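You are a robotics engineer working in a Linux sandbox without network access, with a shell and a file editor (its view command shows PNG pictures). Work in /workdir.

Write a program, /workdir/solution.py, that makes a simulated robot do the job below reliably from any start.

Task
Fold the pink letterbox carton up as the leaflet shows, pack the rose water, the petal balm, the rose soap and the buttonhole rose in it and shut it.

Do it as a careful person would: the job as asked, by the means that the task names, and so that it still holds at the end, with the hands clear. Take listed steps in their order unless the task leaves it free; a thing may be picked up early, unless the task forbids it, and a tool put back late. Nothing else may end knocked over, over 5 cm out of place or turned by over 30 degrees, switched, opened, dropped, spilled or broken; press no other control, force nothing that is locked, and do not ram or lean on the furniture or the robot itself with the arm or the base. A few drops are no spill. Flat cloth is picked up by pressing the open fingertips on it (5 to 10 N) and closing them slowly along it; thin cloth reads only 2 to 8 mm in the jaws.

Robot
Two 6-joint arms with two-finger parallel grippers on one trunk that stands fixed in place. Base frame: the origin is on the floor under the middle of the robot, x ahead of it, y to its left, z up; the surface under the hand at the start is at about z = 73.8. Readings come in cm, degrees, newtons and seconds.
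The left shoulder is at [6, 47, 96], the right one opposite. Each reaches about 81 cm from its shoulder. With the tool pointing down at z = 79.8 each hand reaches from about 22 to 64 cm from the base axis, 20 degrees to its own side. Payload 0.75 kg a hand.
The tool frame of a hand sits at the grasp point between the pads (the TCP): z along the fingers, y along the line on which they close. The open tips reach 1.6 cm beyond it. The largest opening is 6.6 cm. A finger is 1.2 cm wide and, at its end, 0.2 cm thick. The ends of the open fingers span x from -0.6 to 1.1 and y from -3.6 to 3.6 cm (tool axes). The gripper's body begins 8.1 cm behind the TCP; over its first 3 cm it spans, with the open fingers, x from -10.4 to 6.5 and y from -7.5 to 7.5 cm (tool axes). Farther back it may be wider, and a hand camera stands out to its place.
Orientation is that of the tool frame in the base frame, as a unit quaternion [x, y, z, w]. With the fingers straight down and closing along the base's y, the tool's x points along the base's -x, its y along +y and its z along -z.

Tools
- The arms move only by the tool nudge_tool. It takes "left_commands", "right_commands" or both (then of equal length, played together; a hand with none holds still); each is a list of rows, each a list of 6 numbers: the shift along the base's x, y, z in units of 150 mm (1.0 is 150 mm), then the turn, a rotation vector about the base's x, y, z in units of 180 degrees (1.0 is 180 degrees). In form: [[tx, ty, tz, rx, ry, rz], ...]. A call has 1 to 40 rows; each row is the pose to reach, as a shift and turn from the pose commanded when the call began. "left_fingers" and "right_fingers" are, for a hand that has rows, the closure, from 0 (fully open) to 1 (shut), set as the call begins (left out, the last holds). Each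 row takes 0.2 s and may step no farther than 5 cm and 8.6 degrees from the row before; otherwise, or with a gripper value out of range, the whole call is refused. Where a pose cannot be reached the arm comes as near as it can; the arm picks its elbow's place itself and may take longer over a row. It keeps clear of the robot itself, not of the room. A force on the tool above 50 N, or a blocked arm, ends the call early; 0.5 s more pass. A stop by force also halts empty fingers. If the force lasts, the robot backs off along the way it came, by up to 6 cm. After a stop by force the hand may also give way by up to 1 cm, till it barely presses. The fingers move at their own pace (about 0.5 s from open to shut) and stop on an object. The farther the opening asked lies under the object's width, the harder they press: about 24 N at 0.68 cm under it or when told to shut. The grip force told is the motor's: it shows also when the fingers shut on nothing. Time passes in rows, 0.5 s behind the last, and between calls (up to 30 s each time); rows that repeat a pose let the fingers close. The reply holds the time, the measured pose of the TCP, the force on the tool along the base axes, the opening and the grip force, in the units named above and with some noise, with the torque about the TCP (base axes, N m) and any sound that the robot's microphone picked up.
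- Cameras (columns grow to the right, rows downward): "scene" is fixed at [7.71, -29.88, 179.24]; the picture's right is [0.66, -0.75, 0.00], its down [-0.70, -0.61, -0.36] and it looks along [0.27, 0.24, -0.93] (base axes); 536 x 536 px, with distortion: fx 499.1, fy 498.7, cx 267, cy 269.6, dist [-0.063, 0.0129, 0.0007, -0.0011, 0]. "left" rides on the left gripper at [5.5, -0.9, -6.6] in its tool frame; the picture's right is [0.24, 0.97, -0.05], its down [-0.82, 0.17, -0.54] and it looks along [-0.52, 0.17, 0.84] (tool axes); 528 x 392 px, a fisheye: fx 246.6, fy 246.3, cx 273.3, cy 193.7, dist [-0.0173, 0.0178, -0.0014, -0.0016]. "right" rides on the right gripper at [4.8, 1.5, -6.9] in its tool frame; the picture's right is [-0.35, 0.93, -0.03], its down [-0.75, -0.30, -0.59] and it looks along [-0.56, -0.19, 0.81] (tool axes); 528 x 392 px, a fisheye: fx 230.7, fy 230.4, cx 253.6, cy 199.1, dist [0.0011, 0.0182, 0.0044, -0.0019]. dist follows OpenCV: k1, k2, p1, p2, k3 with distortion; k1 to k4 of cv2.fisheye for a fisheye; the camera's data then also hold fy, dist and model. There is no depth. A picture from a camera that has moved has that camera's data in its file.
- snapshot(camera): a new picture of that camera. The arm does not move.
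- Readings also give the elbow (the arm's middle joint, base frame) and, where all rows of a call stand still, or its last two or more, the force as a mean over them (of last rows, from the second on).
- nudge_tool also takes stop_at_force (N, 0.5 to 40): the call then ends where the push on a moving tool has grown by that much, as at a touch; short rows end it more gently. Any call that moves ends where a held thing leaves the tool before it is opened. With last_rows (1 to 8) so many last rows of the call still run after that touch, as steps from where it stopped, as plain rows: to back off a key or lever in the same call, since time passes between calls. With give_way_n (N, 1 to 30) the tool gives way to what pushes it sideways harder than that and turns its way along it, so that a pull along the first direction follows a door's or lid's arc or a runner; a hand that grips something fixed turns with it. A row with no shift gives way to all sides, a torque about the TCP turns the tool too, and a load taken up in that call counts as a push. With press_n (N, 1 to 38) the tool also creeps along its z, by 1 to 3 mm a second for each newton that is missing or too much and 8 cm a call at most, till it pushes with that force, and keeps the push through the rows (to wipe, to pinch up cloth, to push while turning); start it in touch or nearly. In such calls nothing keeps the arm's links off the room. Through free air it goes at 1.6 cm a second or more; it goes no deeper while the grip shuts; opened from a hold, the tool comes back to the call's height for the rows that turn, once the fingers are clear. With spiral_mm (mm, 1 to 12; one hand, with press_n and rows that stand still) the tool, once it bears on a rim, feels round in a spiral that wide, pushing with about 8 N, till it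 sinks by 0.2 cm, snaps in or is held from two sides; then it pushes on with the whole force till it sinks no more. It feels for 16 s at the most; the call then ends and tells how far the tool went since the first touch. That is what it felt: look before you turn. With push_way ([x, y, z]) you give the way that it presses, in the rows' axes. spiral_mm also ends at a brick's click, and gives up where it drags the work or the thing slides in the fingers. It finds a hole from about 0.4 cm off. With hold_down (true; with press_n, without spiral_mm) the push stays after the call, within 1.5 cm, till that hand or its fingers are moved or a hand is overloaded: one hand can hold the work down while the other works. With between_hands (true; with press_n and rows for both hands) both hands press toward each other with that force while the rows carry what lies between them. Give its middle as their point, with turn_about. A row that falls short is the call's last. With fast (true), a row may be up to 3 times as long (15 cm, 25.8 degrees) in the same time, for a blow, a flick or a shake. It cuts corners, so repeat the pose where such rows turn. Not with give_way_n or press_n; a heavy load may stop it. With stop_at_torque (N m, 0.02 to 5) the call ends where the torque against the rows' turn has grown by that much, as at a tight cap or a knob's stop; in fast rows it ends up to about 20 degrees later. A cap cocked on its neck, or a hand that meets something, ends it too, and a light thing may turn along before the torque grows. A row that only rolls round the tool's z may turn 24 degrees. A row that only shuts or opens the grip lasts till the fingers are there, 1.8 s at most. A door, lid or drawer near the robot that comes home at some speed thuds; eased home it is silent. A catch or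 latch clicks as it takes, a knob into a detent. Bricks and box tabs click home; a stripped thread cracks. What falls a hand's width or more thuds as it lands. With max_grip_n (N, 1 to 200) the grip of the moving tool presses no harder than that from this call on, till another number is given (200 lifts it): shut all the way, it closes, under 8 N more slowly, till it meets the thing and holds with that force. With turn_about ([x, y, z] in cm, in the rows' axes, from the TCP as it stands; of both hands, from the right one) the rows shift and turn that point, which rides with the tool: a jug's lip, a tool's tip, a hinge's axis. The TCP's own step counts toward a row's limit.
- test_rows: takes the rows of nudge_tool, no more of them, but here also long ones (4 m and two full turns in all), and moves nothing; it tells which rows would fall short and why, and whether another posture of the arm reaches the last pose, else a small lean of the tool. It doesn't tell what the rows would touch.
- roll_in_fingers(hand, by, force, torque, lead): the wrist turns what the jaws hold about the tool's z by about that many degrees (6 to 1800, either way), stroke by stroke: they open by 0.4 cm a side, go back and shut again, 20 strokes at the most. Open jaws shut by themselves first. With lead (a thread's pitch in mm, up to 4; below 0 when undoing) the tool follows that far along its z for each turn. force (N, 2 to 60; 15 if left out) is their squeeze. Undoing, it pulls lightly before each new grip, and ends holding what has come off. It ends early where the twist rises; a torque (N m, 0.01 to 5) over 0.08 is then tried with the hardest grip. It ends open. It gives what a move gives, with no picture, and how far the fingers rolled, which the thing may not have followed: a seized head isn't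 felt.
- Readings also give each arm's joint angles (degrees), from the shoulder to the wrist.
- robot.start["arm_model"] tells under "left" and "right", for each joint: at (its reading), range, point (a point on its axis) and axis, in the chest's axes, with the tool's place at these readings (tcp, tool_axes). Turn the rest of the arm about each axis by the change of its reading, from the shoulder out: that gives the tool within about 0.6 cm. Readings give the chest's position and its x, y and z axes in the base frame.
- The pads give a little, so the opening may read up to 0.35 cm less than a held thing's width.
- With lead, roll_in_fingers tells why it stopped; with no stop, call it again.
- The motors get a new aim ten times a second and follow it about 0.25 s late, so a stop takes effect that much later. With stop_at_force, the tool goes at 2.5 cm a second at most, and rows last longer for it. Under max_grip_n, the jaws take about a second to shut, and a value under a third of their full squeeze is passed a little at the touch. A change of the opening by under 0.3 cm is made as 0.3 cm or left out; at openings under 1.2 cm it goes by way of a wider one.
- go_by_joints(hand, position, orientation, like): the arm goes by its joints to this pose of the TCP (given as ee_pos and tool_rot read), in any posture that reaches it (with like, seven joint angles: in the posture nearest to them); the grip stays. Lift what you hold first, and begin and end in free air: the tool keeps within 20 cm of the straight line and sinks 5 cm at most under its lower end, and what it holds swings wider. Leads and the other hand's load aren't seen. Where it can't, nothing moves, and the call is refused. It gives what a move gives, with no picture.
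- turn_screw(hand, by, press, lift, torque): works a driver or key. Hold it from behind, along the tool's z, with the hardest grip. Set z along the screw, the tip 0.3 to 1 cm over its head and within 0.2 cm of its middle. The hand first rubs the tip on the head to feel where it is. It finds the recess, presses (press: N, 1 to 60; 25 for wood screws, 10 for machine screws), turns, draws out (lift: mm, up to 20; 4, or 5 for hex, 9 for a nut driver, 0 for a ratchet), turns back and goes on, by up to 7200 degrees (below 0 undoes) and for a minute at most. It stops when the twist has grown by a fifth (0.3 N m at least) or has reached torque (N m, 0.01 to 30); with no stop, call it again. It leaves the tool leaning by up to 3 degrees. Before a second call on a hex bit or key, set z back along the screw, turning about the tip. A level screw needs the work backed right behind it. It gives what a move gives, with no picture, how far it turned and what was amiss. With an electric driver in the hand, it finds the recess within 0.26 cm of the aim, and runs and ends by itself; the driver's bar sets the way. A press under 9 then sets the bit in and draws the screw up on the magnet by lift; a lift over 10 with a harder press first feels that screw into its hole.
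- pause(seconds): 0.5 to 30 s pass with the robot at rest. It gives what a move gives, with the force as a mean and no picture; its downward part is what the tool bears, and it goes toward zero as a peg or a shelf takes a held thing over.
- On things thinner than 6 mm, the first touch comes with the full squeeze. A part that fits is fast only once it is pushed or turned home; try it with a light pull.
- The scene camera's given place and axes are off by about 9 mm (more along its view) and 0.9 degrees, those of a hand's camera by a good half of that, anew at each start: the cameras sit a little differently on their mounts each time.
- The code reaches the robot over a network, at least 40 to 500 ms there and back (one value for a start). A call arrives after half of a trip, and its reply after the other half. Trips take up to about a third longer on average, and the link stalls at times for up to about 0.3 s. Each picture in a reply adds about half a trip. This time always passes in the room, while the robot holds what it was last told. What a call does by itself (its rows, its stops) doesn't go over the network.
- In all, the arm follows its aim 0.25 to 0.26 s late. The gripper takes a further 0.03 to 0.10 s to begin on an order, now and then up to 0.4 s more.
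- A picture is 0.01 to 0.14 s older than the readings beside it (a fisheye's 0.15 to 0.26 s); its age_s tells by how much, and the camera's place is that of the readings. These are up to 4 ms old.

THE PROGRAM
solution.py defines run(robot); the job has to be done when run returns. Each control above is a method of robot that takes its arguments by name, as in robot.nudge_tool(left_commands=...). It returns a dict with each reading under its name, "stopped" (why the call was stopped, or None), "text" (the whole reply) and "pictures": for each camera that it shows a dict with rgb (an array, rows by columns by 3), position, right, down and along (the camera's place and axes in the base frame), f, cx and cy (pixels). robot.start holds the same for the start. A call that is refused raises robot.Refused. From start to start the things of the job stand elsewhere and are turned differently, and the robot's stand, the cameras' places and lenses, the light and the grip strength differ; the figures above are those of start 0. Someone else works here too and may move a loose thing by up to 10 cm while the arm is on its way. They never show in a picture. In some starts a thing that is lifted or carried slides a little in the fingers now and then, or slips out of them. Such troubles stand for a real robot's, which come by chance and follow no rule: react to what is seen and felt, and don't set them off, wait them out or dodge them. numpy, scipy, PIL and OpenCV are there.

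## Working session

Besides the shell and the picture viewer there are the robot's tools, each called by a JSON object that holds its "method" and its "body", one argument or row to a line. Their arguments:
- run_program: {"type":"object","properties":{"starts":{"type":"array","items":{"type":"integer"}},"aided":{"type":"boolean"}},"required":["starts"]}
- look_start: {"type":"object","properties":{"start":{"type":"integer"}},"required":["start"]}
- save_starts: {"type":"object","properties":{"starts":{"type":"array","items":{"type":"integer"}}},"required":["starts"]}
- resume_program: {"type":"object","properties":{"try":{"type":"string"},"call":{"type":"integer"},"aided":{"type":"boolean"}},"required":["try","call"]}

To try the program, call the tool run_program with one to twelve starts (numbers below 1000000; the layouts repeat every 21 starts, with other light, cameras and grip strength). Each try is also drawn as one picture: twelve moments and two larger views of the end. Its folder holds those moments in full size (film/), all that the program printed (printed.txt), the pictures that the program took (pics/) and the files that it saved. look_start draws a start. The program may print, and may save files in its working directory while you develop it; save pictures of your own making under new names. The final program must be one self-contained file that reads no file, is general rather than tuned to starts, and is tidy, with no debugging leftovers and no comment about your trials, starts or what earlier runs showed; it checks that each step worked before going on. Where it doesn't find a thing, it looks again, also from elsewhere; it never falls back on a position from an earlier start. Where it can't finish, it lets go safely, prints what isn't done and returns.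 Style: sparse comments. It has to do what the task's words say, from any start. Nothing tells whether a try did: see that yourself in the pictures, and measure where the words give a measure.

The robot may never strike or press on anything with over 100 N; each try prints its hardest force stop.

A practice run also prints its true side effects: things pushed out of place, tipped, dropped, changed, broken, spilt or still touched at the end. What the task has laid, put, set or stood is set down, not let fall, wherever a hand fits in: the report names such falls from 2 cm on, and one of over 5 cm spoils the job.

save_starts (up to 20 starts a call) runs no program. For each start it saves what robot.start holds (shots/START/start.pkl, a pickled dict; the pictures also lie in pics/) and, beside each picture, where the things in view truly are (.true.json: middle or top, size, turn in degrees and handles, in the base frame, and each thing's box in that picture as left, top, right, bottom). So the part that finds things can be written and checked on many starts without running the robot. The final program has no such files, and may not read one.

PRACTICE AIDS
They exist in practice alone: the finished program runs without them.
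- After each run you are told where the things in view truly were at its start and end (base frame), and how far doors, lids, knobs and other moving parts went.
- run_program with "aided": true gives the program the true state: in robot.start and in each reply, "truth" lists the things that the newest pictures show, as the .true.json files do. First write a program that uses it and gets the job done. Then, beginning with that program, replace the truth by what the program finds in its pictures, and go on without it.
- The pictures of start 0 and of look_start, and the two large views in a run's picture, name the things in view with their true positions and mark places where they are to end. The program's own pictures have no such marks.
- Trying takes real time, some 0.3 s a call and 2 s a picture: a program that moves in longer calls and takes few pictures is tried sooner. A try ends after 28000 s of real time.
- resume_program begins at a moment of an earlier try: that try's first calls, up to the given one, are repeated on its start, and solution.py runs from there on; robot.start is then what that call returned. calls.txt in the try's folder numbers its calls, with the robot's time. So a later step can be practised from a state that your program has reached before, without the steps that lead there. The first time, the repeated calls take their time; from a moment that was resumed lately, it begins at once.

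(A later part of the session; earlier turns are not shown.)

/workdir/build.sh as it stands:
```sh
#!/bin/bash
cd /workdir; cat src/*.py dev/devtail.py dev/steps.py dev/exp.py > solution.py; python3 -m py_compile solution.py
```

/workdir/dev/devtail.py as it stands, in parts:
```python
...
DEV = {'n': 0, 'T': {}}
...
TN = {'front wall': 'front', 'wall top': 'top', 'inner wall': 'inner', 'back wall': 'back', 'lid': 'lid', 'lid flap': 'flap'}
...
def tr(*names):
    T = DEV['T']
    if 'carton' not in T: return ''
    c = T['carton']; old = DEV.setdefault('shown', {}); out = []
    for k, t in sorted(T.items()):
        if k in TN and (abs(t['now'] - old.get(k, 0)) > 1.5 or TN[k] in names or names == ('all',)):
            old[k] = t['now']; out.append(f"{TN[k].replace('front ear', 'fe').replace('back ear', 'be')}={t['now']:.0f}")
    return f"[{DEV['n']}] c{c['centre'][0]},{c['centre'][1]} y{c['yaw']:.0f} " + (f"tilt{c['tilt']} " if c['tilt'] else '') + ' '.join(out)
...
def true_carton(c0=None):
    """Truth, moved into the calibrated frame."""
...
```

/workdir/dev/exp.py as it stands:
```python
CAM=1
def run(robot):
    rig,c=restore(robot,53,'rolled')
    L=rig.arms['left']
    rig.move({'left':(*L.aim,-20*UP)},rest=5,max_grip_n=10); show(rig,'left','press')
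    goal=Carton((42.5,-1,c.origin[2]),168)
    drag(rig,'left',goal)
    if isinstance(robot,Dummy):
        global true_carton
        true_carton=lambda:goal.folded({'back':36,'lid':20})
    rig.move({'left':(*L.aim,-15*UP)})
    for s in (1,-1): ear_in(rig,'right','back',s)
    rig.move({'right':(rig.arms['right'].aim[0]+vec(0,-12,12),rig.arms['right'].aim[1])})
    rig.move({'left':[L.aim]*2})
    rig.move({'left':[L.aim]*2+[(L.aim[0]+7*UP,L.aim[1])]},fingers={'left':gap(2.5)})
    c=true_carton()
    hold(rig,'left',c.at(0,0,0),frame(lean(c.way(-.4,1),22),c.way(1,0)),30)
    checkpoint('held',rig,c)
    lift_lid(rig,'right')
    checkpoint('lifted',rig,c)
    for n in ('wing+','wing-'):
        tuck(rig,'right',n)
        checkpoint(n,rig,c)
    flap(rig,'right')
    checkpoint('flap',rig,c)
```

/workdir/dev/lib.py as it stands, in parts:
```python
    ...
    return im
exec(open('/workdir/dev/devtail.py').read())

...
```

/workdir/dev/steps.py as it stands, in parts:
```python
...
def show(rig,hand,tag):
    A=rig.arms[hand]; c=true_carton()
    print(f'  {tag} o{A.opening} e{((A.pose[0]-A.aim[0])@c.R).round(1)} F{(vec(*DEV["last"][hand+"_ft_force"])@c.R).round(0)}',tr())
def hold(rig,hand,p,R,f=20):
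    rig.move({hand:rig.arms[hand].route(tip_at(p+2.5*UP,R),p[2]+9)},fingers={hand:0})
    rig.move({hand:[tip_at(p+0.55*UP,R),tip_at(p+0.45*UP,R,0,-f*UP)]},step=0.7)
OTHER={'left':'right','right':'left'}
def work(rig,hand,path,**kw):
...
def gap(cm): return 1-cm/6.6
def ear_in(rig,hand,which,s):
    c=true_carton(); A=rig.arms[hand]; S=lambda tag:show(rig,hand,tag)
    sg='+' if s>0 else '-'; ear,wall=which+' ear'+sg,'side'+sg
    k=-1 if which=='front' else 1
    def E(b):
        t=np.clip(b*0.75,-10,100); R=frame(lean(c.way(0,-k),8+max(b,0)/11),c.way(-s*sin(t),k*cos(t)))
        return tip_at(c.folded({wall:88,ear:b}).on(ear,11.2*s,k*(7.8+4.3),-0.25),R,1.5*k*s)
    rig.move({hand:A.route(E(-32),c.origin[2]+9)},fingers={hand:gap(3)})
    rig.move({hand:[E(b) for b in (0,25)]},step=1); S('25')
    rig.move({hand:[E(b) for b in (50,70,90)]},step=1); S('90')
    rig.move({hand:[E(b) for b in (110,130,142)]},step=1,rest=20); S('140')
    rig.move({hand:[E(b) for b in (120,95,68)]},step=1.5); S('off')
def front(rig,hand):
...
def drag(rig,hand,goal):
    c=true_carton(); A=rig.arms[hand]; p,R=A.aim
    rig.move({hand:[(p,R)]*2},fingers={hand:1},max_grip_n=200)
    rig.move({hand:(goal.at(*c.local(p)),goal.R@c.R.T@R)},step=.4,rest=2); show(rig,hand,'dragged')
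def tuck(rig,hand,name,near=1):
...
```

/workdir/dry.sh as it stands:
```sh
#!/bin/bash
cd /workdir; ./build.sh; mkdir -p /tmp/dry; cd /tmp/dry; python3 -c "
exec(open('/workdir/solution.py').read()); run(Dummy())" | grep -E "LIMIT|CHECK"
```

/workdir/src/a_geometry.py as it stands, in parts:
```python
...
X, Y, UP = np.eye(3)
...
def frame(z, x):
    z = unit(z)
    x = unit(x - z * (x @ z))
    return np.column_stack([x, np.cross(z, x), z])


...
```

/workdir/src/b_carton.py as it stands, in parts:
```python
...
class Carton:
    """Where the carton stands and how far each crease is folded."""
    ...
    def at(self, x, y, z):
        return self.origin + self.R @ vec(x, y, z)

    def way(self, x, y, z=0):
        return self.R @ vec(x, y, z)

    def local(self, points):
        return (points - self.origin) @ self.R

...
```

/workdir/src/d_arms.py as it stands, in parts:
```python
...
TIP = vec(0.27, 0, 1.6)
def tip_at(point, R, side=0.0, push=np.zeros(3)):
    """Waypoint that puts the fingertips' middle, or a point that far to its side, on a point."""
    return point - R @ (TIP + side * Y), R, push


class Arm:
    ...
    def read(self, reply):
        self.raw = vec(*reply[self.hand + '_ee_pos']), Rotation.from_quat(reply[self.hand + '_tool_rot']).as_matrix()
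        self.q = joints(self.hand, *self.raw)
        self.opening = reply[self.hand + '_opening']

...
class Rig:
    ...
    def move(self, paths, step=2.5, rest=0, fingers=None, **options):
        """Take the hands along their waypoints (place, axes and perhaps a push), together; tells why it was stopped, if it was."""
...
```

{"method": "resume_program", "body": {
  "try": "053_start14",
  "call": 114,
  "aided": true
}}

```text
start 14: the program crashed; ended at 368 s after 26 calls; force stops 1, the hardest at 58 N; side effects: giftbox is still touched; giftbox flap is still touched; picture: runs/058_start14/film.png
truly, at the start (base frame, cm): pink letterbox carton middle [42.5, 0.4, 74.3], turned -178.0 degrees; rose water middle [43.6, 39.8, 75.5], turned 146.0 degrees; pink letterbox carton inside top [42.5, 0.3, 74.5], turned -178.0 degrees; petal balm middle [62.7, 25.8, 75.4], turned -16.0 degrees; rose soap middle [39.6, -45.1, 75.3], turned 66.0 degrees; buttonhole rose middle [39.2, -37.1, 76.2], turned 78.0 degrees; pink letterbox carton right front ear middle [29.3, 10.7, 74.3], turned to -0.0 degrees (shut 90.0, open 0.0); pink letterbox carton front wall middle [42.1, 11.2, 74.3], turned to -0.0 degrees (shut 90.0, open 0.0); pink letterbox carton wall top middle [42.0, 14.2, 74.3], turned to -0.0 degrees (shut 90.0, open 0.0); pink letterbox carton right side middle [29.7, 0.0, 74.3], turned to 0.0 degrees (shut 90.0, open 0.0); pink letterbox carton inner wall middle [41.9, 17.2, 74.3], turned to -0.0 degrees (shut 90.0, open 0.0); pink letterbox carton right back ear middle [30.1, -10.8, 74.3], turned to 0.0 degrees (shut 90.0, open 0.0); pink letterbox carton right lid wing middle [31.5, -21.4, 74.3], turned to 0.0 degrees (shut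 90.0, open 0.0); pink letterbox carton back wall middle [42.9, -10.4, 74.3], turned to -0.0 degrees (shut 90.0, open 0.0); pink letterbox carton lid middle [43.2, -20.7, 74.3], turned to 0.0 degrees (shut 90.0, open 0.0); pink letterbox carton left front ear middle [54.9, 11.6, 74.3], turned to -0.0 degrees (shut 90.0, open 0.0)
truly, at the end (base frame, cm): pink letterbox carton middle [42.6, -2.1, 75.0], turned 167.0 degrees; rose water middle [43.6, 39.8, 75.5], turned 146.0 degrees; pink letterbox carton inside top [42.5, -2.3, 75.1], turned 167.0 degrees; petal balm middle [62.7, 25.8, 75.4], turned -16.0 degrees; rose soap middle [39.6, -45.1, 75.3], turned 66.0 degrees; buttonhole rose middle [37.3, -39.1, 76.2], turned 36.0 degrees; pink letterbox carton lid flap middle [39.5, -15.5, 94.4], turned to -0.2 degrees (shut 90.0, open 0.0); pink letterbox carton inner wall middle [44.2, 5.4, 77.2], turned to 99.5 degrees (shut 90.0, open 0.0); pink letterbox carton front wall middle [44.4, 6.0, 77.0], turned to 89.6 degrees (shut 90.0, open 0.0); pink letterbox carton wall top middle [44.4, 5.9, 79.7], turned to 79.6 degrees (shut 90.0, open 0.0); pink letterbox carton right side middle [32.7, 0.3, 77.6], turned to 89.9 degrees (shut 90.0, open 0.0); pink letterbox carton left side middle [52.6, -4.2, 77.6], turned to 88.4 degrees (shut 90.0, open 0.0); pink letterbox carton right front ear middle [37.3, 7.3, 77.0], turned to 89.6 degrees (shut 90.0, open 0.0); pink letterbox carton left front ear middle [51.4, 4.1, 77.1], turned to 90.0 degrees (shut 90.0, open 0.0); pink letterbox carton right back ear middle [33.7, -8.4, 78.3], turned to 79.9 degrees (shut 90.0, open 0.0); pink letterbox carton back wall middle [40.2, -12.6, 76.2], turned to 9.7 degrees (shut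 90.0, open 0.0)
truly, parts that move: pink letterbox carton right front ear turns from 90 (shut) to 0 (open) degrees: -0 at the start, -0 to 89.8 on the way, 89.6 at the end; pink letterbox carton front wall turns from 90 (shut) to 0 (open) degrees: -0 at the start, -0 to 90.2 on the way, 89.6 at the end; pink letterbox carton wall top turns from 90 (shut) to 0 (open) degrees: -0 at the start, -0 to 97.2 on the way, 79.6 at the end; pink letterbox carton right side turns from 90 (shut) to 0 (open) degrees: 0 at the start, 0 to 90.1 on the way, 89.9 at the end; pink letterbox carton inner wall turns from 90 (shut) to 0 (open) degrees: -0 at the start, -0 to 109.3 on the way, 99.5 at the end; pink letterbox carton right back ear turns from 90 (shut) to 0 (open) degrees: 0 at the start, -22.4 to 140.3 on the way, 79.9 at the end; pink letterbox carton right lid wing turns from 90 (shut) to 0 (open) degrees: 0 at the start, 0 to 0 on the way, 0 at the end; pink letterbox carton back wall turns from 90 (shut) to 0 (open) degrees: -0 at the start, -0 to 9.7 on the way, 9.7 at the end
 [125] c43.0,-1.2 y169 be-=18
  90 o3.0 e[-0.2  0.2 -0.1] F[ 7. 10.  3.] [126] c43.0,-1.2 y168 be-=90
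  140 o3.0 e[ 0.1  0.2 -0.2] F[ 9. 11.  2.] [127] c43.0,-1.2 y168 be-=146
  off o3.0 e[-0.   0.1 -0.2] F[ -7. -10.  -4.] [128] c43.0,-1.2 y168 be-=84
CHECKPOINT held call 133
  lift o1.8 e[ 0.3 -0.4  0.7] F[-2. -1. -5.] [136] c42.5,-2.1 y167 be-=67
  rest o5.93 e[-0.1  0.1  0.2] F[1. 0. 4.] [137] c42.5,-2.1 y167 
    hinge None end [28.56  2.05]
  under o5.93 e[-0.4 -0.   0.7] F[-6. -3. -4.] [138] c42.5,-2.1 y167 back=9 flap=2
    hinge None end [25.09 10.75]
  pinch o0.19 e[-0.2  0.1  0.2] F[ 3. 10. -0.] [139] c42.5,-2.1 y167 flap=0
    hinge None end [14.11 15.75]
  !! 140 {'stopped in row 8 (left hand)': 'the force on the tool passed its limit at 58 N (the readings are from after the stop); the commanded pose is now the measured one'}
Traceback (most recent call last):
  File "solution.py", line 836, in run
    lift_lid(rig,'right')
    ~~~~~~~~^^^^^^^^^^^^^
  File "solution.py", line 759, in lift_lid
    work(rig,hand,[G(a,88,0,6*cos(a)*UP) for a in (10,30,50)],step=.6); S('50')
    ~~~~^^^^^^^^^^^^^^^^^^^^^^^^^^^^^^^^^^^^^^^^^^^^^^^^^^^^^^^^^^^^^^
  File "solution.py", line 667, in work
    return rig.move({hand:path,H.hand:[(*H.aim,H.force[2]*UP-(p[2] if len(p)>2 else NONE)*[1,1,0]) for p in path]},**kw)
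           ~~~~~~~~^^^^^^^^^^^^^^^^^^^^^^^^^^^^^^^^^^^^^^^^^^^^^^^^^^^^^^^^^^^^^^^^^^^^^^^^^^^^^^^^^^^^^^^^^^^^^^^^^^^^^
  File "solution.py", line 433, in move
    return self.send(wanted, **options)
           ~~~~~~~~~^^^^^^^^^^^^^^^^^^^
  File "solution.py", line 645, in _devsend
    why = _send(self, wanted, **kw)
  File "solution.py", line 452, in send
    reply = self.call('nudge_tool', **options)
  File "solution.py", line 580, in _devcall
    if r['stopped'] and 'limit' in r['stopped'] and not DEV.get('lenient'): raise SystemError('STOP %d %s %s' % (DEV['n'], r['stopped'], tr()))
                                                                            ^^^^^^^^^^^^^^^^^^^^^^^^^^^^^^^^^^^^^^^^^^^^^^^^^^^^^^^^^^^^^^^^^^^
SystemError: STOP 140 stopped in row 8 (left hand): the force on the tool passed its limit at 58 N (the readings are from after the stop); the commanded pose is now the measured one [140] c42.6,-2.1 y167 tilt4
```

```bash
cd /workdir && head -22 runs/058_start14/printed.txt | cut -c1-170; python3 -c "
import sys; sys.path.insert(0,'dev'); from lib import *
for n,name,last,arms,T in log(58):
    if n>=129:
        print(n,[ (h,arms[h][2][0].round(1),(arms[h][2][0]-arms[h][1][0]).round(1),last[h+'_ft_force']) for h in ('left',)],T.get('carton',{}).get('centre'),T.get('carton',{}).get('tilt'))
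"
```

```text
  !! 115 {'heard': 'click, click'}
  press o0.91 e[ 0.3 -0.3 -0.8] F[-5.  7. 19.] [115] c42.5,1.0 y-177 inner=100 top=80
  dragged o0.84 e[-0.8 -1.3 -0.4] F[ 10. -14.   1.] [117] c43.9,-0.8 y171 tilt1 
  25 o3.02 e[ 0.1 -0.1  0. ] F[5. 8. 3.] [120] c43.1,-1.1 y169 be+=33
  90 o3.0 e[-0.   0.1 -0. ] F[4. 8. 3.] [121] c43.1,-1.1 y169 be+=93
  140 o3.0 e[-0.1 -0.   0. ] F[-1. -1.  3.] [122] c43.1,-1.2 y169 be+=140
  off o3.0 e[-0.  -0.   0.1] F[-5. -7. -6.] [123] c43.1,-1.2 y169 be+=80
  25 o3.02 e[-0.2  0.1 -0.1] F[-10.  -9.  -4.] [125] c43.0,-1.2 y169 be-=18
  90 o3.0 e[-0.2  0.2 -0.1] F[ 7. 10.  3.] [126] c43.0,-1.2 y168 be-=90
  140 o3.0 e[ 0.1  0.2 -0.2] F[ 9. 11.  2.] [127] c43.0,-1.2 y168 be-=146
  off o3.0 e[-0.   0.1 -0.2] F[ -7. -10.  -4.] [128] c43.0,-1.2 y168 be-=84
CHECKPOINT held call 133
  lift o1.8 e[ 0.3 -0.4  0.7] F[-2. -1. -5.] [136] c42.5,-2.1 y167 be-=67
  rest o5.93 e[-0.1  0.1  0.2] F[1. 0. 4.] [137] c42.5,-2.1 y167 
    hinge None end [28.56  2.05]
  under o5.93 e[-0.4 -0.   0.7] F[-6. -3. -4.] [138] c42.5,-2.1 y167 back=9 flap=2
    hinge None end [25.09 10.75]
  pinch o0.19 e[-0.2  0.1  0.2] F[ 3. 10. -0.] [139] c42.5,-2.1 y167 flap=0
    hinge None end [14.11 15.75]
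  !! 140 {'stopped in row 8 (left hand)': 'the force on the tool passed its limit at 58 N (the readings are from after the stop); the commanded pose is now the measured o
Traceback (most recent call last):
129 [('left', array([44.7,  7. , 76. ]), array([ 0.4,  0.7, -0.8]), [4.3, 0.1, 13.1])] [43.0, -1.2, 74.3] 0
130 [('left', array([44.4,  6.6, 76. ]), array([ 0. ,  0.2, -0.7]), [9.1, -8.3, 6.2])] [42.5, -1.7, 74.3] 0
131 [('left', array([44.2,  6.4, 83.5]), array([-0.1,  0. , -0.2]), [-0.1, 0.8, -5.4])] [42.3, -2.2, 74.3] 0
132 [('left', array([42.6, -1.1, 78.1]), array([-0.1, -0. , -0.1]), [1.7, -0.7, 2.3])] [42.3, -2.2, 74.3] 0
133 [('left', array([42.7, -1.3, 77.1]), array([-0. , -0.2,  0.9]), [0.7, -0.9, 42.3])] [42.5, -2.1, 74.3] 0
134 [('left', array([42.7, -1.3, 77.1]), array([-0. , -0.2,  0.9]), [-0.5, -2.2, 40.1])] [42.5, -2.1, 74.3] 0
135 [('left', array([42.7, -1.4, 77.1]), array([-0. , -0.2,  0.9]), [2.0, 4.6, 43.7])] [42.5, -2.1, 74.3] 0
136 [('left', array([42.7, -1.4, 77.1]), array([-0. , -0.2,  0.9]), [1.7, 4.3, 40.9])] [42.5, -2.1, 74.3] 0
137 [('left', array([42.7, -1.3, 77.1]), array([-0. , -0.2,  0.9]), [4.3, -5.2, 43.2])] [42.5, -2.1, 74.3] 0
138 [('left', array([42.7, -1.3, 77.1]), array([-0. , -0.2,  0.9]), [4.8, -5.7, 43.1])] [42.5, -2.1, 74.3] 0
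139 [('left', array([42.7, -1.3, 77.1]), array([-0. , -0.2,  0.9]), [5.7, -5.8, 42.5])] [42.5, -2.1, 74.3] 0
140 [('left', array([42.7, -1.4, 77.7]), array([ 0. , -0.2,  1.4]), [0.4, -0.7, 1.6])] [42.6, -2.1, 75.0] 4
```

View /workdir/runs/058_start14/film.png

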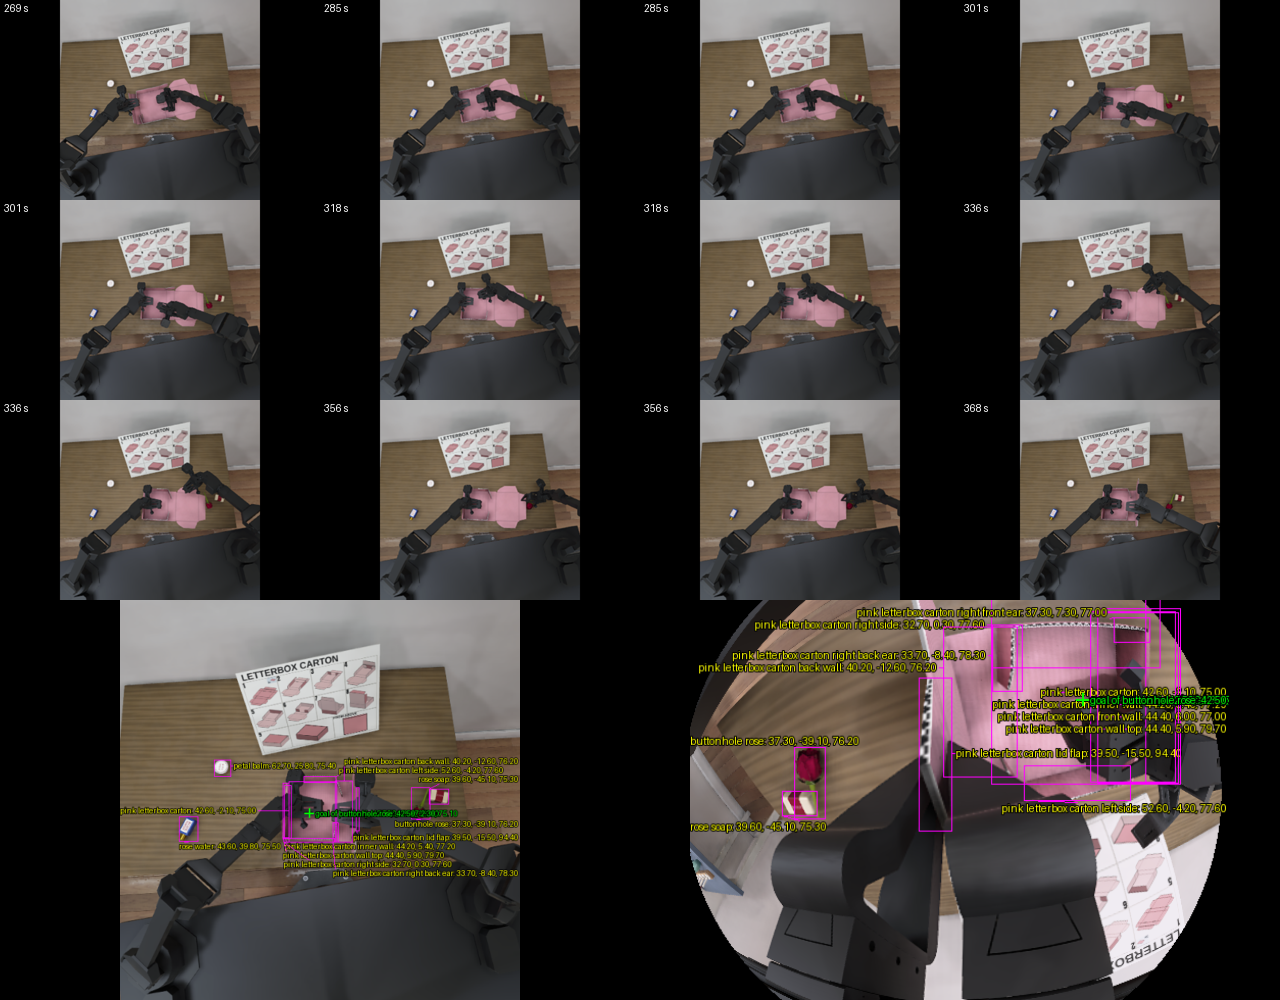

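```bash
cd /workdir
python3 - <<'EOF'
s=open('/workdir/dev/steps.py').read()
s=s.replace("""    rig.move({hand:[tip_at(p+0.55*UP,R),tip_at(p+0.45*UP,R,0,-f*UP)]},step=0.7)
""","""    rig.move({hand:[tip_at(p+0.7*UP,R),tip_at(p+0.6*UP,R,0,-0.5*f*UP)]},step=0.7)
    felt=DEV['last'][hand+'_ft_force'][2]
    rig.move({hand:tip_at(p+0.6*UP,R,0,-(1.5*f-felt)*UP)}); show(rig,hand,f'hold {felt}')
""")
s=s.replace("""(110,130,142)]},step=1,rest=20); S('140')
    rig.move({hand:[E(b) for b in (120,95,68)]},step=1.5); S('off')""","""(110,130,142 if k<0 else 160)]},step=1,rest=20); S('140')
    rig.move({hand:[E(b) for b in (120,95,72)]+[(E(72)[0]+7*UP,E(72)[1])]},step=1.5); S('off')""")
s=s.replace("""    rig.move({hand:[E(b) for b in (0,25)]},step=1); S('25')
    rig.move({hand:[E(b) for b in (50,70,90)]},step=1); S('90')
""","""    rig.move({hand:[E(b) for b in (0,25,50,70,90)]},step=1)
""")
s=s.replace("""    rig.move({hand:[(p,R)]*2},fingers={hand:1},max_grip_n=200)
    rig.move({hand:(goal.at(*c.local(p)),goal.R@c.R.T@R)},step=.4,rest=2); show(rig,hand,'dragged')""","""    rig.move({hand:(p,R,3*UP)})
    p=p+1.5*UP
    rig.move({hand:[A.aim]*2+[(p+UP,R),(p,R)]},fingers={hand:gap(2.5)},max_grip_n=200,step=1)
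    c=true_carton(); p,R,_=tip_at(c.at(0,-7.8,2.4),frame(-UP,c.way(1,0)))
    rig.move({hand:[(p,R)]*3},fingers={hand:1})
    p=goal.at(*c.local(p)); R=goal.R@c.R.T@R
    rig.move({hand:[(p+.15*UP,R),(p,R,-12*UP)]},step=.4); show(rig,hand,'dragged')""")
open('/workdir/dev/steps.py','w').write(s)
s=open('/workdir/dev/exp.py').read()
s=s.replace("    rig.move({'left':(*L.aim,-15*UP)})\n","").replace("(42.5,-1,","(42.5,2,").replace("rig.move({'left':[L.aim]*2})","rig.move({'left':(*L.aim,3*UP)})")
open('/workdir/dev/exp.py','w').write(s)
s=open('/workdir/dev/devtail.py').read()
s=s.replace("raise SystemError('STOP %d %s %s' % (DEV['n'], r['stopped'], tr()))","print('STOP', tr()); raise SystemExit")
open('/workdir/dev/devtail.py','w').write(s)
EOF
./dry.sh
```

```text
CHECKPOINT held call 133
CHECKPOINT lifted call 143
CHECKPOINT wing+ call 153
CHECKPOINT wing- call 163
CHECKPOINT flap call 175
```

{"method": "resume_program", "body": {
  "try": "053_start14",
  "call": 114,
  "aided": true
}}

```text
start 14: the program ran to its end; ended at 496 s after 72 calls; force stops 0; side effects: giftbox is still touched; picture: runs/059_start14/film.png
truly, at the start (base frame, cm): pink letterbox carton middle [42.5, 0.4, 74.3], turned -178.0 degrees; rose water middle [43.6, 39.8, 75.5], turned 146.0 degrees; pink letterbox carton inside top [42.5, 0.3, 74.5], turned -178.0 degrees; petal balm middle [62.7, 25.8, 75.4], turned -16.0 degrees; rose soap middle [39.6, -45.1, 75.3], turned 66.0 degrees; buttonhole rose middle [39.2, -37.1, 76.2], turned 78.0 degrees; pink letterbox carton right front ear middle [29.3, 10.7, 74.3], turned to -0.0 degrees (shut 90.0, open 0.0); pink letterbox carton front wall middle [42.1, 11.2, 74.3], turned to -0.0 degrees (shut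 90.0, open 0.0); pink letterbox carton wall top middle [42.0, 14.2, 74.3], turned to -0.0 degrees (shut 90.0, open 0.0); pink letterbox carton right side middle [29.7, 0.0, 74.3], turned to 0.0 degrees (shut 90.0, open 0.0); pink letterbox carton inner wall middle [41.9, 17.2, 74.3], turned to -0.0 degrees (shut 90.0, open 0.0); pink letterbox carton right back ear middle [30.1, -10.8, 74.3], turned to 0.0 degrees (shut 90.0, open 0.0); pink letterbox carton right lid wing middle [31.5, -21.4, 74.3], turned to 0.0 degrees (shut 90.0, open 0.0); pink letterbox carton back wall middle [42.9, -10.4, 74.3], turned to -0.0 degrees (shut 90.0, open 0.0); pink letterbox carton lid middle [43.2, -20.7, 74.3], turned to 0.0 degrees (shut 90.0, open 0.0); pink letterbox carton left front ear middle [54.9, 11.6, 74.3], turned to -0.0 degrees (shut 90.0, open 0.0)
truly, at the end (base frame, cm): pink letterbox carton middle [44.3, 3.5, 74.3], turned 172.0 degrees; rose water middle [43.6, 39.8, 75.5], turned 146.0 degrees; pink letterbox carton inside top [44.2, 3.3, 74.5], turned 172.0 degrees; petal balm middle [62.7, 25.8, 75.4], turned -16.0 degrees; rose soap middle [39.6, -45.1, 75.3], turned 66.0 degrees; buttonhole rose middle [39.2, -37.1, 76.2], turned 78.0 degrees; pink letterbox carton inner wall middle [45.3, 10.9, 77.2], turned to 99.0 degrees (shut 90.0, open 0.0); pink letterbox carton front wall middle [45.5, 11.6, 77.0], turned to 89.6 degrees (shut 90.0, open 0.0); pink letterbox carton wall top middle [45.4, 11.2, 79.7], turned to 80.1 degrees (shut 90.0, open 0.0); pink letterbox carton right side middle [34.2, 5.0, 77.0], turned to 89.6 degrees (shut 90.0, open 0.0); pink letterbox carton lid flap middle [40.9, -19.1, 88.9], turned to 62.3 degrees (shut 90.0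, open 0.0); pink letterbox carton right back ear middle [35.9, -3.4, 77.0], turned to 86.5 degrees (shut 90.0, open 0.0); pink letterbox carton left back ear middle [50.3, -5.3, 77.1], turned to 91.1 degrees (shut 90.0, open 0.0); pink letterbox carton back wall middle [42.7, -7.2, 74.9], turned to 12.4 degrees (shut 90.0, open 0.0); pink letterbox carton left side middle [54.3, 2.0, 77.0], turned to 88.8 degrees (shut 90.0, open 0.0); pink letterbox carton right front ear middle [38.2, 12.3, 77.0], turned to 89.6 degrees (shut 90.0, open 0.0)
truly, parts that move: pink letterbox carton right front ear turns from 90 (shut) to 0 (open) degrees: -0 at the start, -0 to 89.6 on the way, 89.6 at the end; pink letterbox carton front wall turns from 90 (shut) to 0 (open) degrees: -0 at the start, -0 to 90.1 on the way, 89.6 at the end; pink letterbox carton wall top turns from 90 (shut) to 0 (open) degrees: -0 at the start, -0 to 80.4 on the way, 80.1 at the end; pink letterbox carton right side turns from 90 (shut) to 0 (open) degrees: 0 at the start, 0 to 89.9 on the way, 89.6 at the end; pink letterbox carton inner wall turns from 90 (shut) to 0 (open) degrees: -0 at the start, -0 to 105.4 on the way, 99 at the end; pink letterbox carton right back ear turns from 90 (shut) to 0 (open) degrees: 0 at the start, -22.4 to 151 on the way, 86.5 at the end; pink letterbox carton right lid wing turns from 90 (shut) to 0 (open) degrees: 0 at the start, 0 to 0.8 on the way, 0.8 at the end; pink letterbox carton back wall turns from 90 (shut) to 0 (open) degrees: -0 at the start, -0.1 to 85.1 on the way, 12.4 at the end
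T 141 right reach 59.5 lo [53. 25. 33. -0. 83. 66.] hi [ 56.  46.  72.   0. 101.  70.]
  86 o0.19 e[-0.2  0.6 -0.2] F[  8.  23. -13.] [141] c42.9,1.7 y168 back=85 flap=-13 be+=89
    hinge None end [ 4.52 20.15]
  down o0.19 e[ 0.1  0.  -0.3] F[ -8. -15. -10.] [142] c42.7,1.5 y168 back=48 flap=2 be+=87
    hinge None end [19.57 17.15]
  off o6.6 e[0.  0.1 0.7] F[ 0. -1. -6.] [143] c42.7,1.5 y168 back=36
    hinge None end [20.2  16.35]
CHECKPOINT lifted call 143
  at o6.6 e[-0.  -0.1  0.2] F[2. 5. 4.] [145] c42.7,1.5 y168 lid=23
  125 o0.0 e[-0.1 -0.1  0.2] F[6. 4. 2.] [147] c43.4,1.9 y173 back=27 flap=-1
  off o1.99 e[-0.  -0.1  0.3] F[-1. -1.  4.] [149] c43.4,1.9 y173 back=32 lid=33
[151] c43.4,1.9 y173 back=32 lid=33 wing+=1
  sweep o6.6 e[ 0.1 -0.   0.1] F[-1. -1.  2.] [153] c43.4,1.9 y173 
  squeeze o0.19 e[ 0.2 -0.1  0.1] F[7. 7. 1.] [155] c43.4,1.9 y173 back=34 lid=30
  off o2.98 e[0.  0.  0.6] F[ 0. -0. -4.] [156] c43.4,1.9 y173 
CHECKPOINT wing+ call 156
  at o6.58 e[-0.   0.  -0.1] F[-3. -1.  3.] [158] c43.4,1.9 y173 
  125 o0.19 e[ 0.1 -0.1 -0.2] F[-11. -12.  -2.] [160] c43.3,1.9 y172 wing-=125
  LIMIT 162 right reach 59.6 lo [ 25.  46.  32.  11.  84. -36.] hi [31. 53. 48. 21. 90.  4.]
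  off o1.97 e[ 0.2  0.2 -0.4] F[-0. -1.  2.] [162] c43.3,1.9 y172 back=37 wing-=70
[164] c43.3,1.9 y172 back=37 wing-=70 lid=31
  sweep o6.6 e[-0.1 -0.   0.2] F[-9. -7. -1.] [166] c43.3,1.9 y172 back=32 lid=27
  squeeze o0.19 e[-0.   0.1 -0. ] F[9. 6. 0.] [168] c43.3,1.9 y172 back=36 lid=32
  off o2.98 e[0.  0.1 0.2] F[ 1. -1. -5.] [169] c43.3,1.9 y172 
CHECKPOINT wing- call 169
  at o6.58 e[ 0.  -0.   0.2] F[-0. -1.  4.] [171] c43.3,1.9 y172 
  95 o0.19 e[ 0.1 -0.2  0. ] F[6. 8. 1.] [172] c43.3,1.9 y172 lid=25 flap=88
  138 o3.05 e[-0.1  0.1  0.2] F[ 7. 13.  4.] [174] c43.3,1.9 y172 lid=41 flap=113
  off o3.0 e[0.  0.1 0.5] F[-7. -8.  4.] [175] c43.3,1.9 y172 back=7 flap=62
[177] c43.3,1.9 y172 back=7 lid=31 flap=62
  sweep o6.6 e[-1.2  0.2  2. ] F[11. 22. 28.] [179] c43.8,2.6 y173 lid=51
  squeeze o0.0 e[-1.3  0.6  1.6] F[ 3. 19.  8.] [181] c44.4,3.7 y173 back=-0 lid=40
  LIMIT 182 right reach 59.4 lo [ 21.  14.  34.  -1.  36. -42.] hi [ 52.  49. 126.  85.  99.  62.]
  88 o0.0 e[-0.   0.1  0.9] F[ 9. 17. -4.] [182] c44.3,3.5 y172 back=40 lid=70
  down o0.0 e[ 0.  -0.1  0.6] F[-6. -7.  0.] [183] c44.3,3.5 y172 back=10 lid=61
  off o4.01 e[0.  0.1 0.4] F[ 0.  0. -5.] [184] c44.3,3.5 y172 back=12
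[186] c44.3,3.5 y172 back=12 lid=61 flap=62
CHECKPOINT flap call 186
```

```bash
cd /workdir && head -22 runs/059_start14/printed.txt | cut -c1-170; ls runs/059_start14/pics | grep png; python3 -c "
import sys; sys.path.insert(0,'dev'); from lib import *
for n,name,last,arms,T in log(59):
    if 143<=n<=180 and 'carton' in T:
        c=Carton((*T['carton']['centre'][:2],74.2),T['carton']['yaw'])
        p,R=arms['right'][2]
        print(n,c.local(p+R@TIP).round(1),last['right_opening'],last['left_ft_force'],{TN[k]:round(v['now']) for k,v in T.items() if TN.get(k) in ('back','lid','flap','wing+','wing-')})
"
```

```text
  press o0.91 e[ 0.3 -0.2 -0.8] F[-8. 10. 18.] [115] c42.5,0.9 y-177 inner=100 top=80
  !! 118 {'heard': 'click, click'}
  dragged o0.84 e[-0.1 -0.1 -0.2] F[-1.  1. 11.] [119] c42.8,1.4 y171 
  140 o3.0 e[-0.3  0.1  0. ] F[-6. -9. -4.] [122] c42.5,1.6 y168 be+=151
  off o3.0 e[-0.1 -0.   0.1] F[-0.  0. -5.] [123] c42.5,1.6 y168 be+=87
  140 o3.02 e[ 0.3  0.  -0.1] F[13. 14.  3.] [126] c42.9,1.7 y170 be-=159
  off o3.0 e[-0.1  0.1 -0.1] F[ 1.  1. -4.] [127] c42.9,1.6 y170 be-=91
  hold 25.0 o6.43 e[-0.1  0.2  0.8] F[ 1. -0. 28.] [133] c42.8,1.7 y168 
CHECKPOINT held call 133
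  lift o0.6 e[ 0.5 -0.4  0.6] F[-1. -1. -3.] [136] c42.9,1.8 y168 
  rest o5.98 e[-0.3  0.   0.2] F[-1. -1.  3.] [137] c42.9,1.8 y168 
    hinge None end [28.65  1.95]
  under o6.0 e[-0.3 -0.   0.6] F[-7. -4. -4.] [138] c42.9,1.8 y168 back=11 flap=2
    hinge None end [25.18 10.75]
  pinch o0.19 e[-0.2  0.2  0.1] F[ 4. 10. -1.] [139] c42.9,1.7 y168 
    hinge None end [14.22 15.95]
  50 o0.19 e[-0.2  0.1 -0.3] F[  3.  10. -10.] [140] c42.9,1.7 y168 back=53
    hinge None end [12.29 19.55]
  LIMIT 141 right reach 59.5 lo [53. 25. 33. -0. 83. 66.] hi [ 56.  46.  72.   0. 101.  70.]
  86 o0.19 e[-0.2  0.6 -0.2] F[  8.  23. -13.] [141] c42.9,1.7 y168 back=85 flap=-13 be+=89
    hinge None end [ 4.52 20.15]
  down o0.19 e[ 0.1  0.  -0.3] F[ -8. -15. -10.] [142] c42.7,1.5 y168 back=48 flap=2 be+=87
189_scene.png
195_scene.png
196_right.png
202_scene.png
208_scene.png
209_right.png
215_scene.png
221_scene.png
222_right.png
230_scene.png
231_right.png
143 [ 5.7 21.8 23. ] 6.6 [0.8, -2.1, 25.8] {'back': 36, 'flap': 1}
145 [12.5 21.2 10.5] 6.6 [0.4, -2.2, 26.0] {'wing+': 0, 'back': 36, 'lid': 23}
146 [10.5 19.3 12.9] 0.0 [2.5, -3.2, 27.4] {'wing+': 0, 'back': 30, 'flap': 0}
147 [ 9.9 19.4 12.5] 0.0 [0.5, -1.3, 30.1] {'wing+': 1, 'back': 27, 'flap': -1}
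148 [12.4 18.8 13.4] 0.0 [1.3, -1.1, 31.3] {'wing+': 1, 'back': 29, 'flap': -1}
149 [17.1 19.2 15.3] 1.99 [1.2, -1.0, 30.4] {'wing+': 1, 'back': 32, 'lid': 33}
152 [12.1 17.3 13.5] 6.6 [0.9, -0.2, 30.3] {'wing+': 1, 'back': 32, 'flap': -1}
153 [ 5.9 18.5 12.9] 6.6 [0.7, -0.3, 29.8] {'wing+': 1, 'back': 32, 'lid': 33, 'flap': -1}
154 [ 6.7 17.3 13.3] 2.04 [0.6, -0.6, 29.7] {'wing+': 1, 'back': 31, 'lid': 29, 'flap': -1}
155 [ 6.7 16.8 13.7] 0.19 [1.9, -0.4, 29.4] {'wing+': 1, 'back': 34, 'lid': 30, 'flap': -1}
156 [ 6.5 20.8 22.3] 2.98 [1.1, -0.4, 32.1] {'wing+': 1, 'back': 34, 'flap': -1}
158 [-13.   16.9  13.6] 6.58 [1.1, -0.3, 30.1] {'back': 34, 'flap': -1, 'wing-': 0}
159 [-9.9 13.7 14.7] 0.19 [-0.1, -0.3, 31.5] {'back': 33, 'flap': -1, 'wing-': 95}
160 [-8.3 14.3 14.6] 0.19 [-0.3, 0.1, 29.7] {'back': 35, 'lid': 31, 'flap': -1, 'wing-': 125}
161 [-10.9  14.1  14.8] 0.19 [1.9, -1.5, 27.9] {'back': 37, 'flap': -1, 'wing-': 75}
162 [-15.3  13.6  17.1] 1.97 [-0.3, -0.1, 28.5] {'back': 37, 'flap': -1, 'wing-': 70}
165 [-12.7  16.4  13.9] 6.6 [1.7, -0.2, 30.3] {'back': 37, 'wing-': 70}
166 [-6.6 17.7 13.6] 6.6 [0.2, -0.3, 28.4] {'back': 32, 'lid': 27, 'flap': -1, 'wing-': 70}
167 [-7.1 16.4 14. ] 2.02 [0.5, -0.9, 28.1] {'back': 34, 'lid': 29, 'flap': -1, 'wing-': 70}
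168 [-7.2 16.1 14.1] 0.19 [1.4, -0.8, 28.8] {'back': 36, 'lid': 32, 'flap': -1, 'wing-': 70}
169 [-7.2 19.5 22.7] 2.98 [1.4, 0.5, 30.3] {'back': 36, 'flap': -1}
171 [ 2.6 18.7 20.1] 6.58 [0.0, -0.7, 28.0] {'back': 36, 'flap': -1}
172 [ 2.6 23.2 13. ] 0.19 [0.4, -2.0, 26.9] {'lid': 25, 'flap': 88}
173 [ 2.5 22.  12.2] 3.02 [1.3, -1.7, 27.1] {'lid': 43, 'flap': 75}
174 [ 2.5 20.9 10.6] 3.05 [1.7, -1.9, 27.5] {'lid': 41, 'flap': 113}
175 [ 2.6 16.4 27.8] 3.0 [0.4, 0.0, 30.8] {'back': 7, 'flap': 62}
178 [ 2.4 27.9 12.1] 6.6 [-0.5, -0.9, 28.2] {'back': 7, 'flap': 62}
179 [ 2.1 24.2  8.8] 6.6 [1.1, 5.5, 35.4] {'lid': 51, 'flap': 62}
180 [ 2.4 24.9  9.6] 1.99 [3.5, 9.0, 35.9] {'back': 0, 'lid': 43, 'flap': 62}
```

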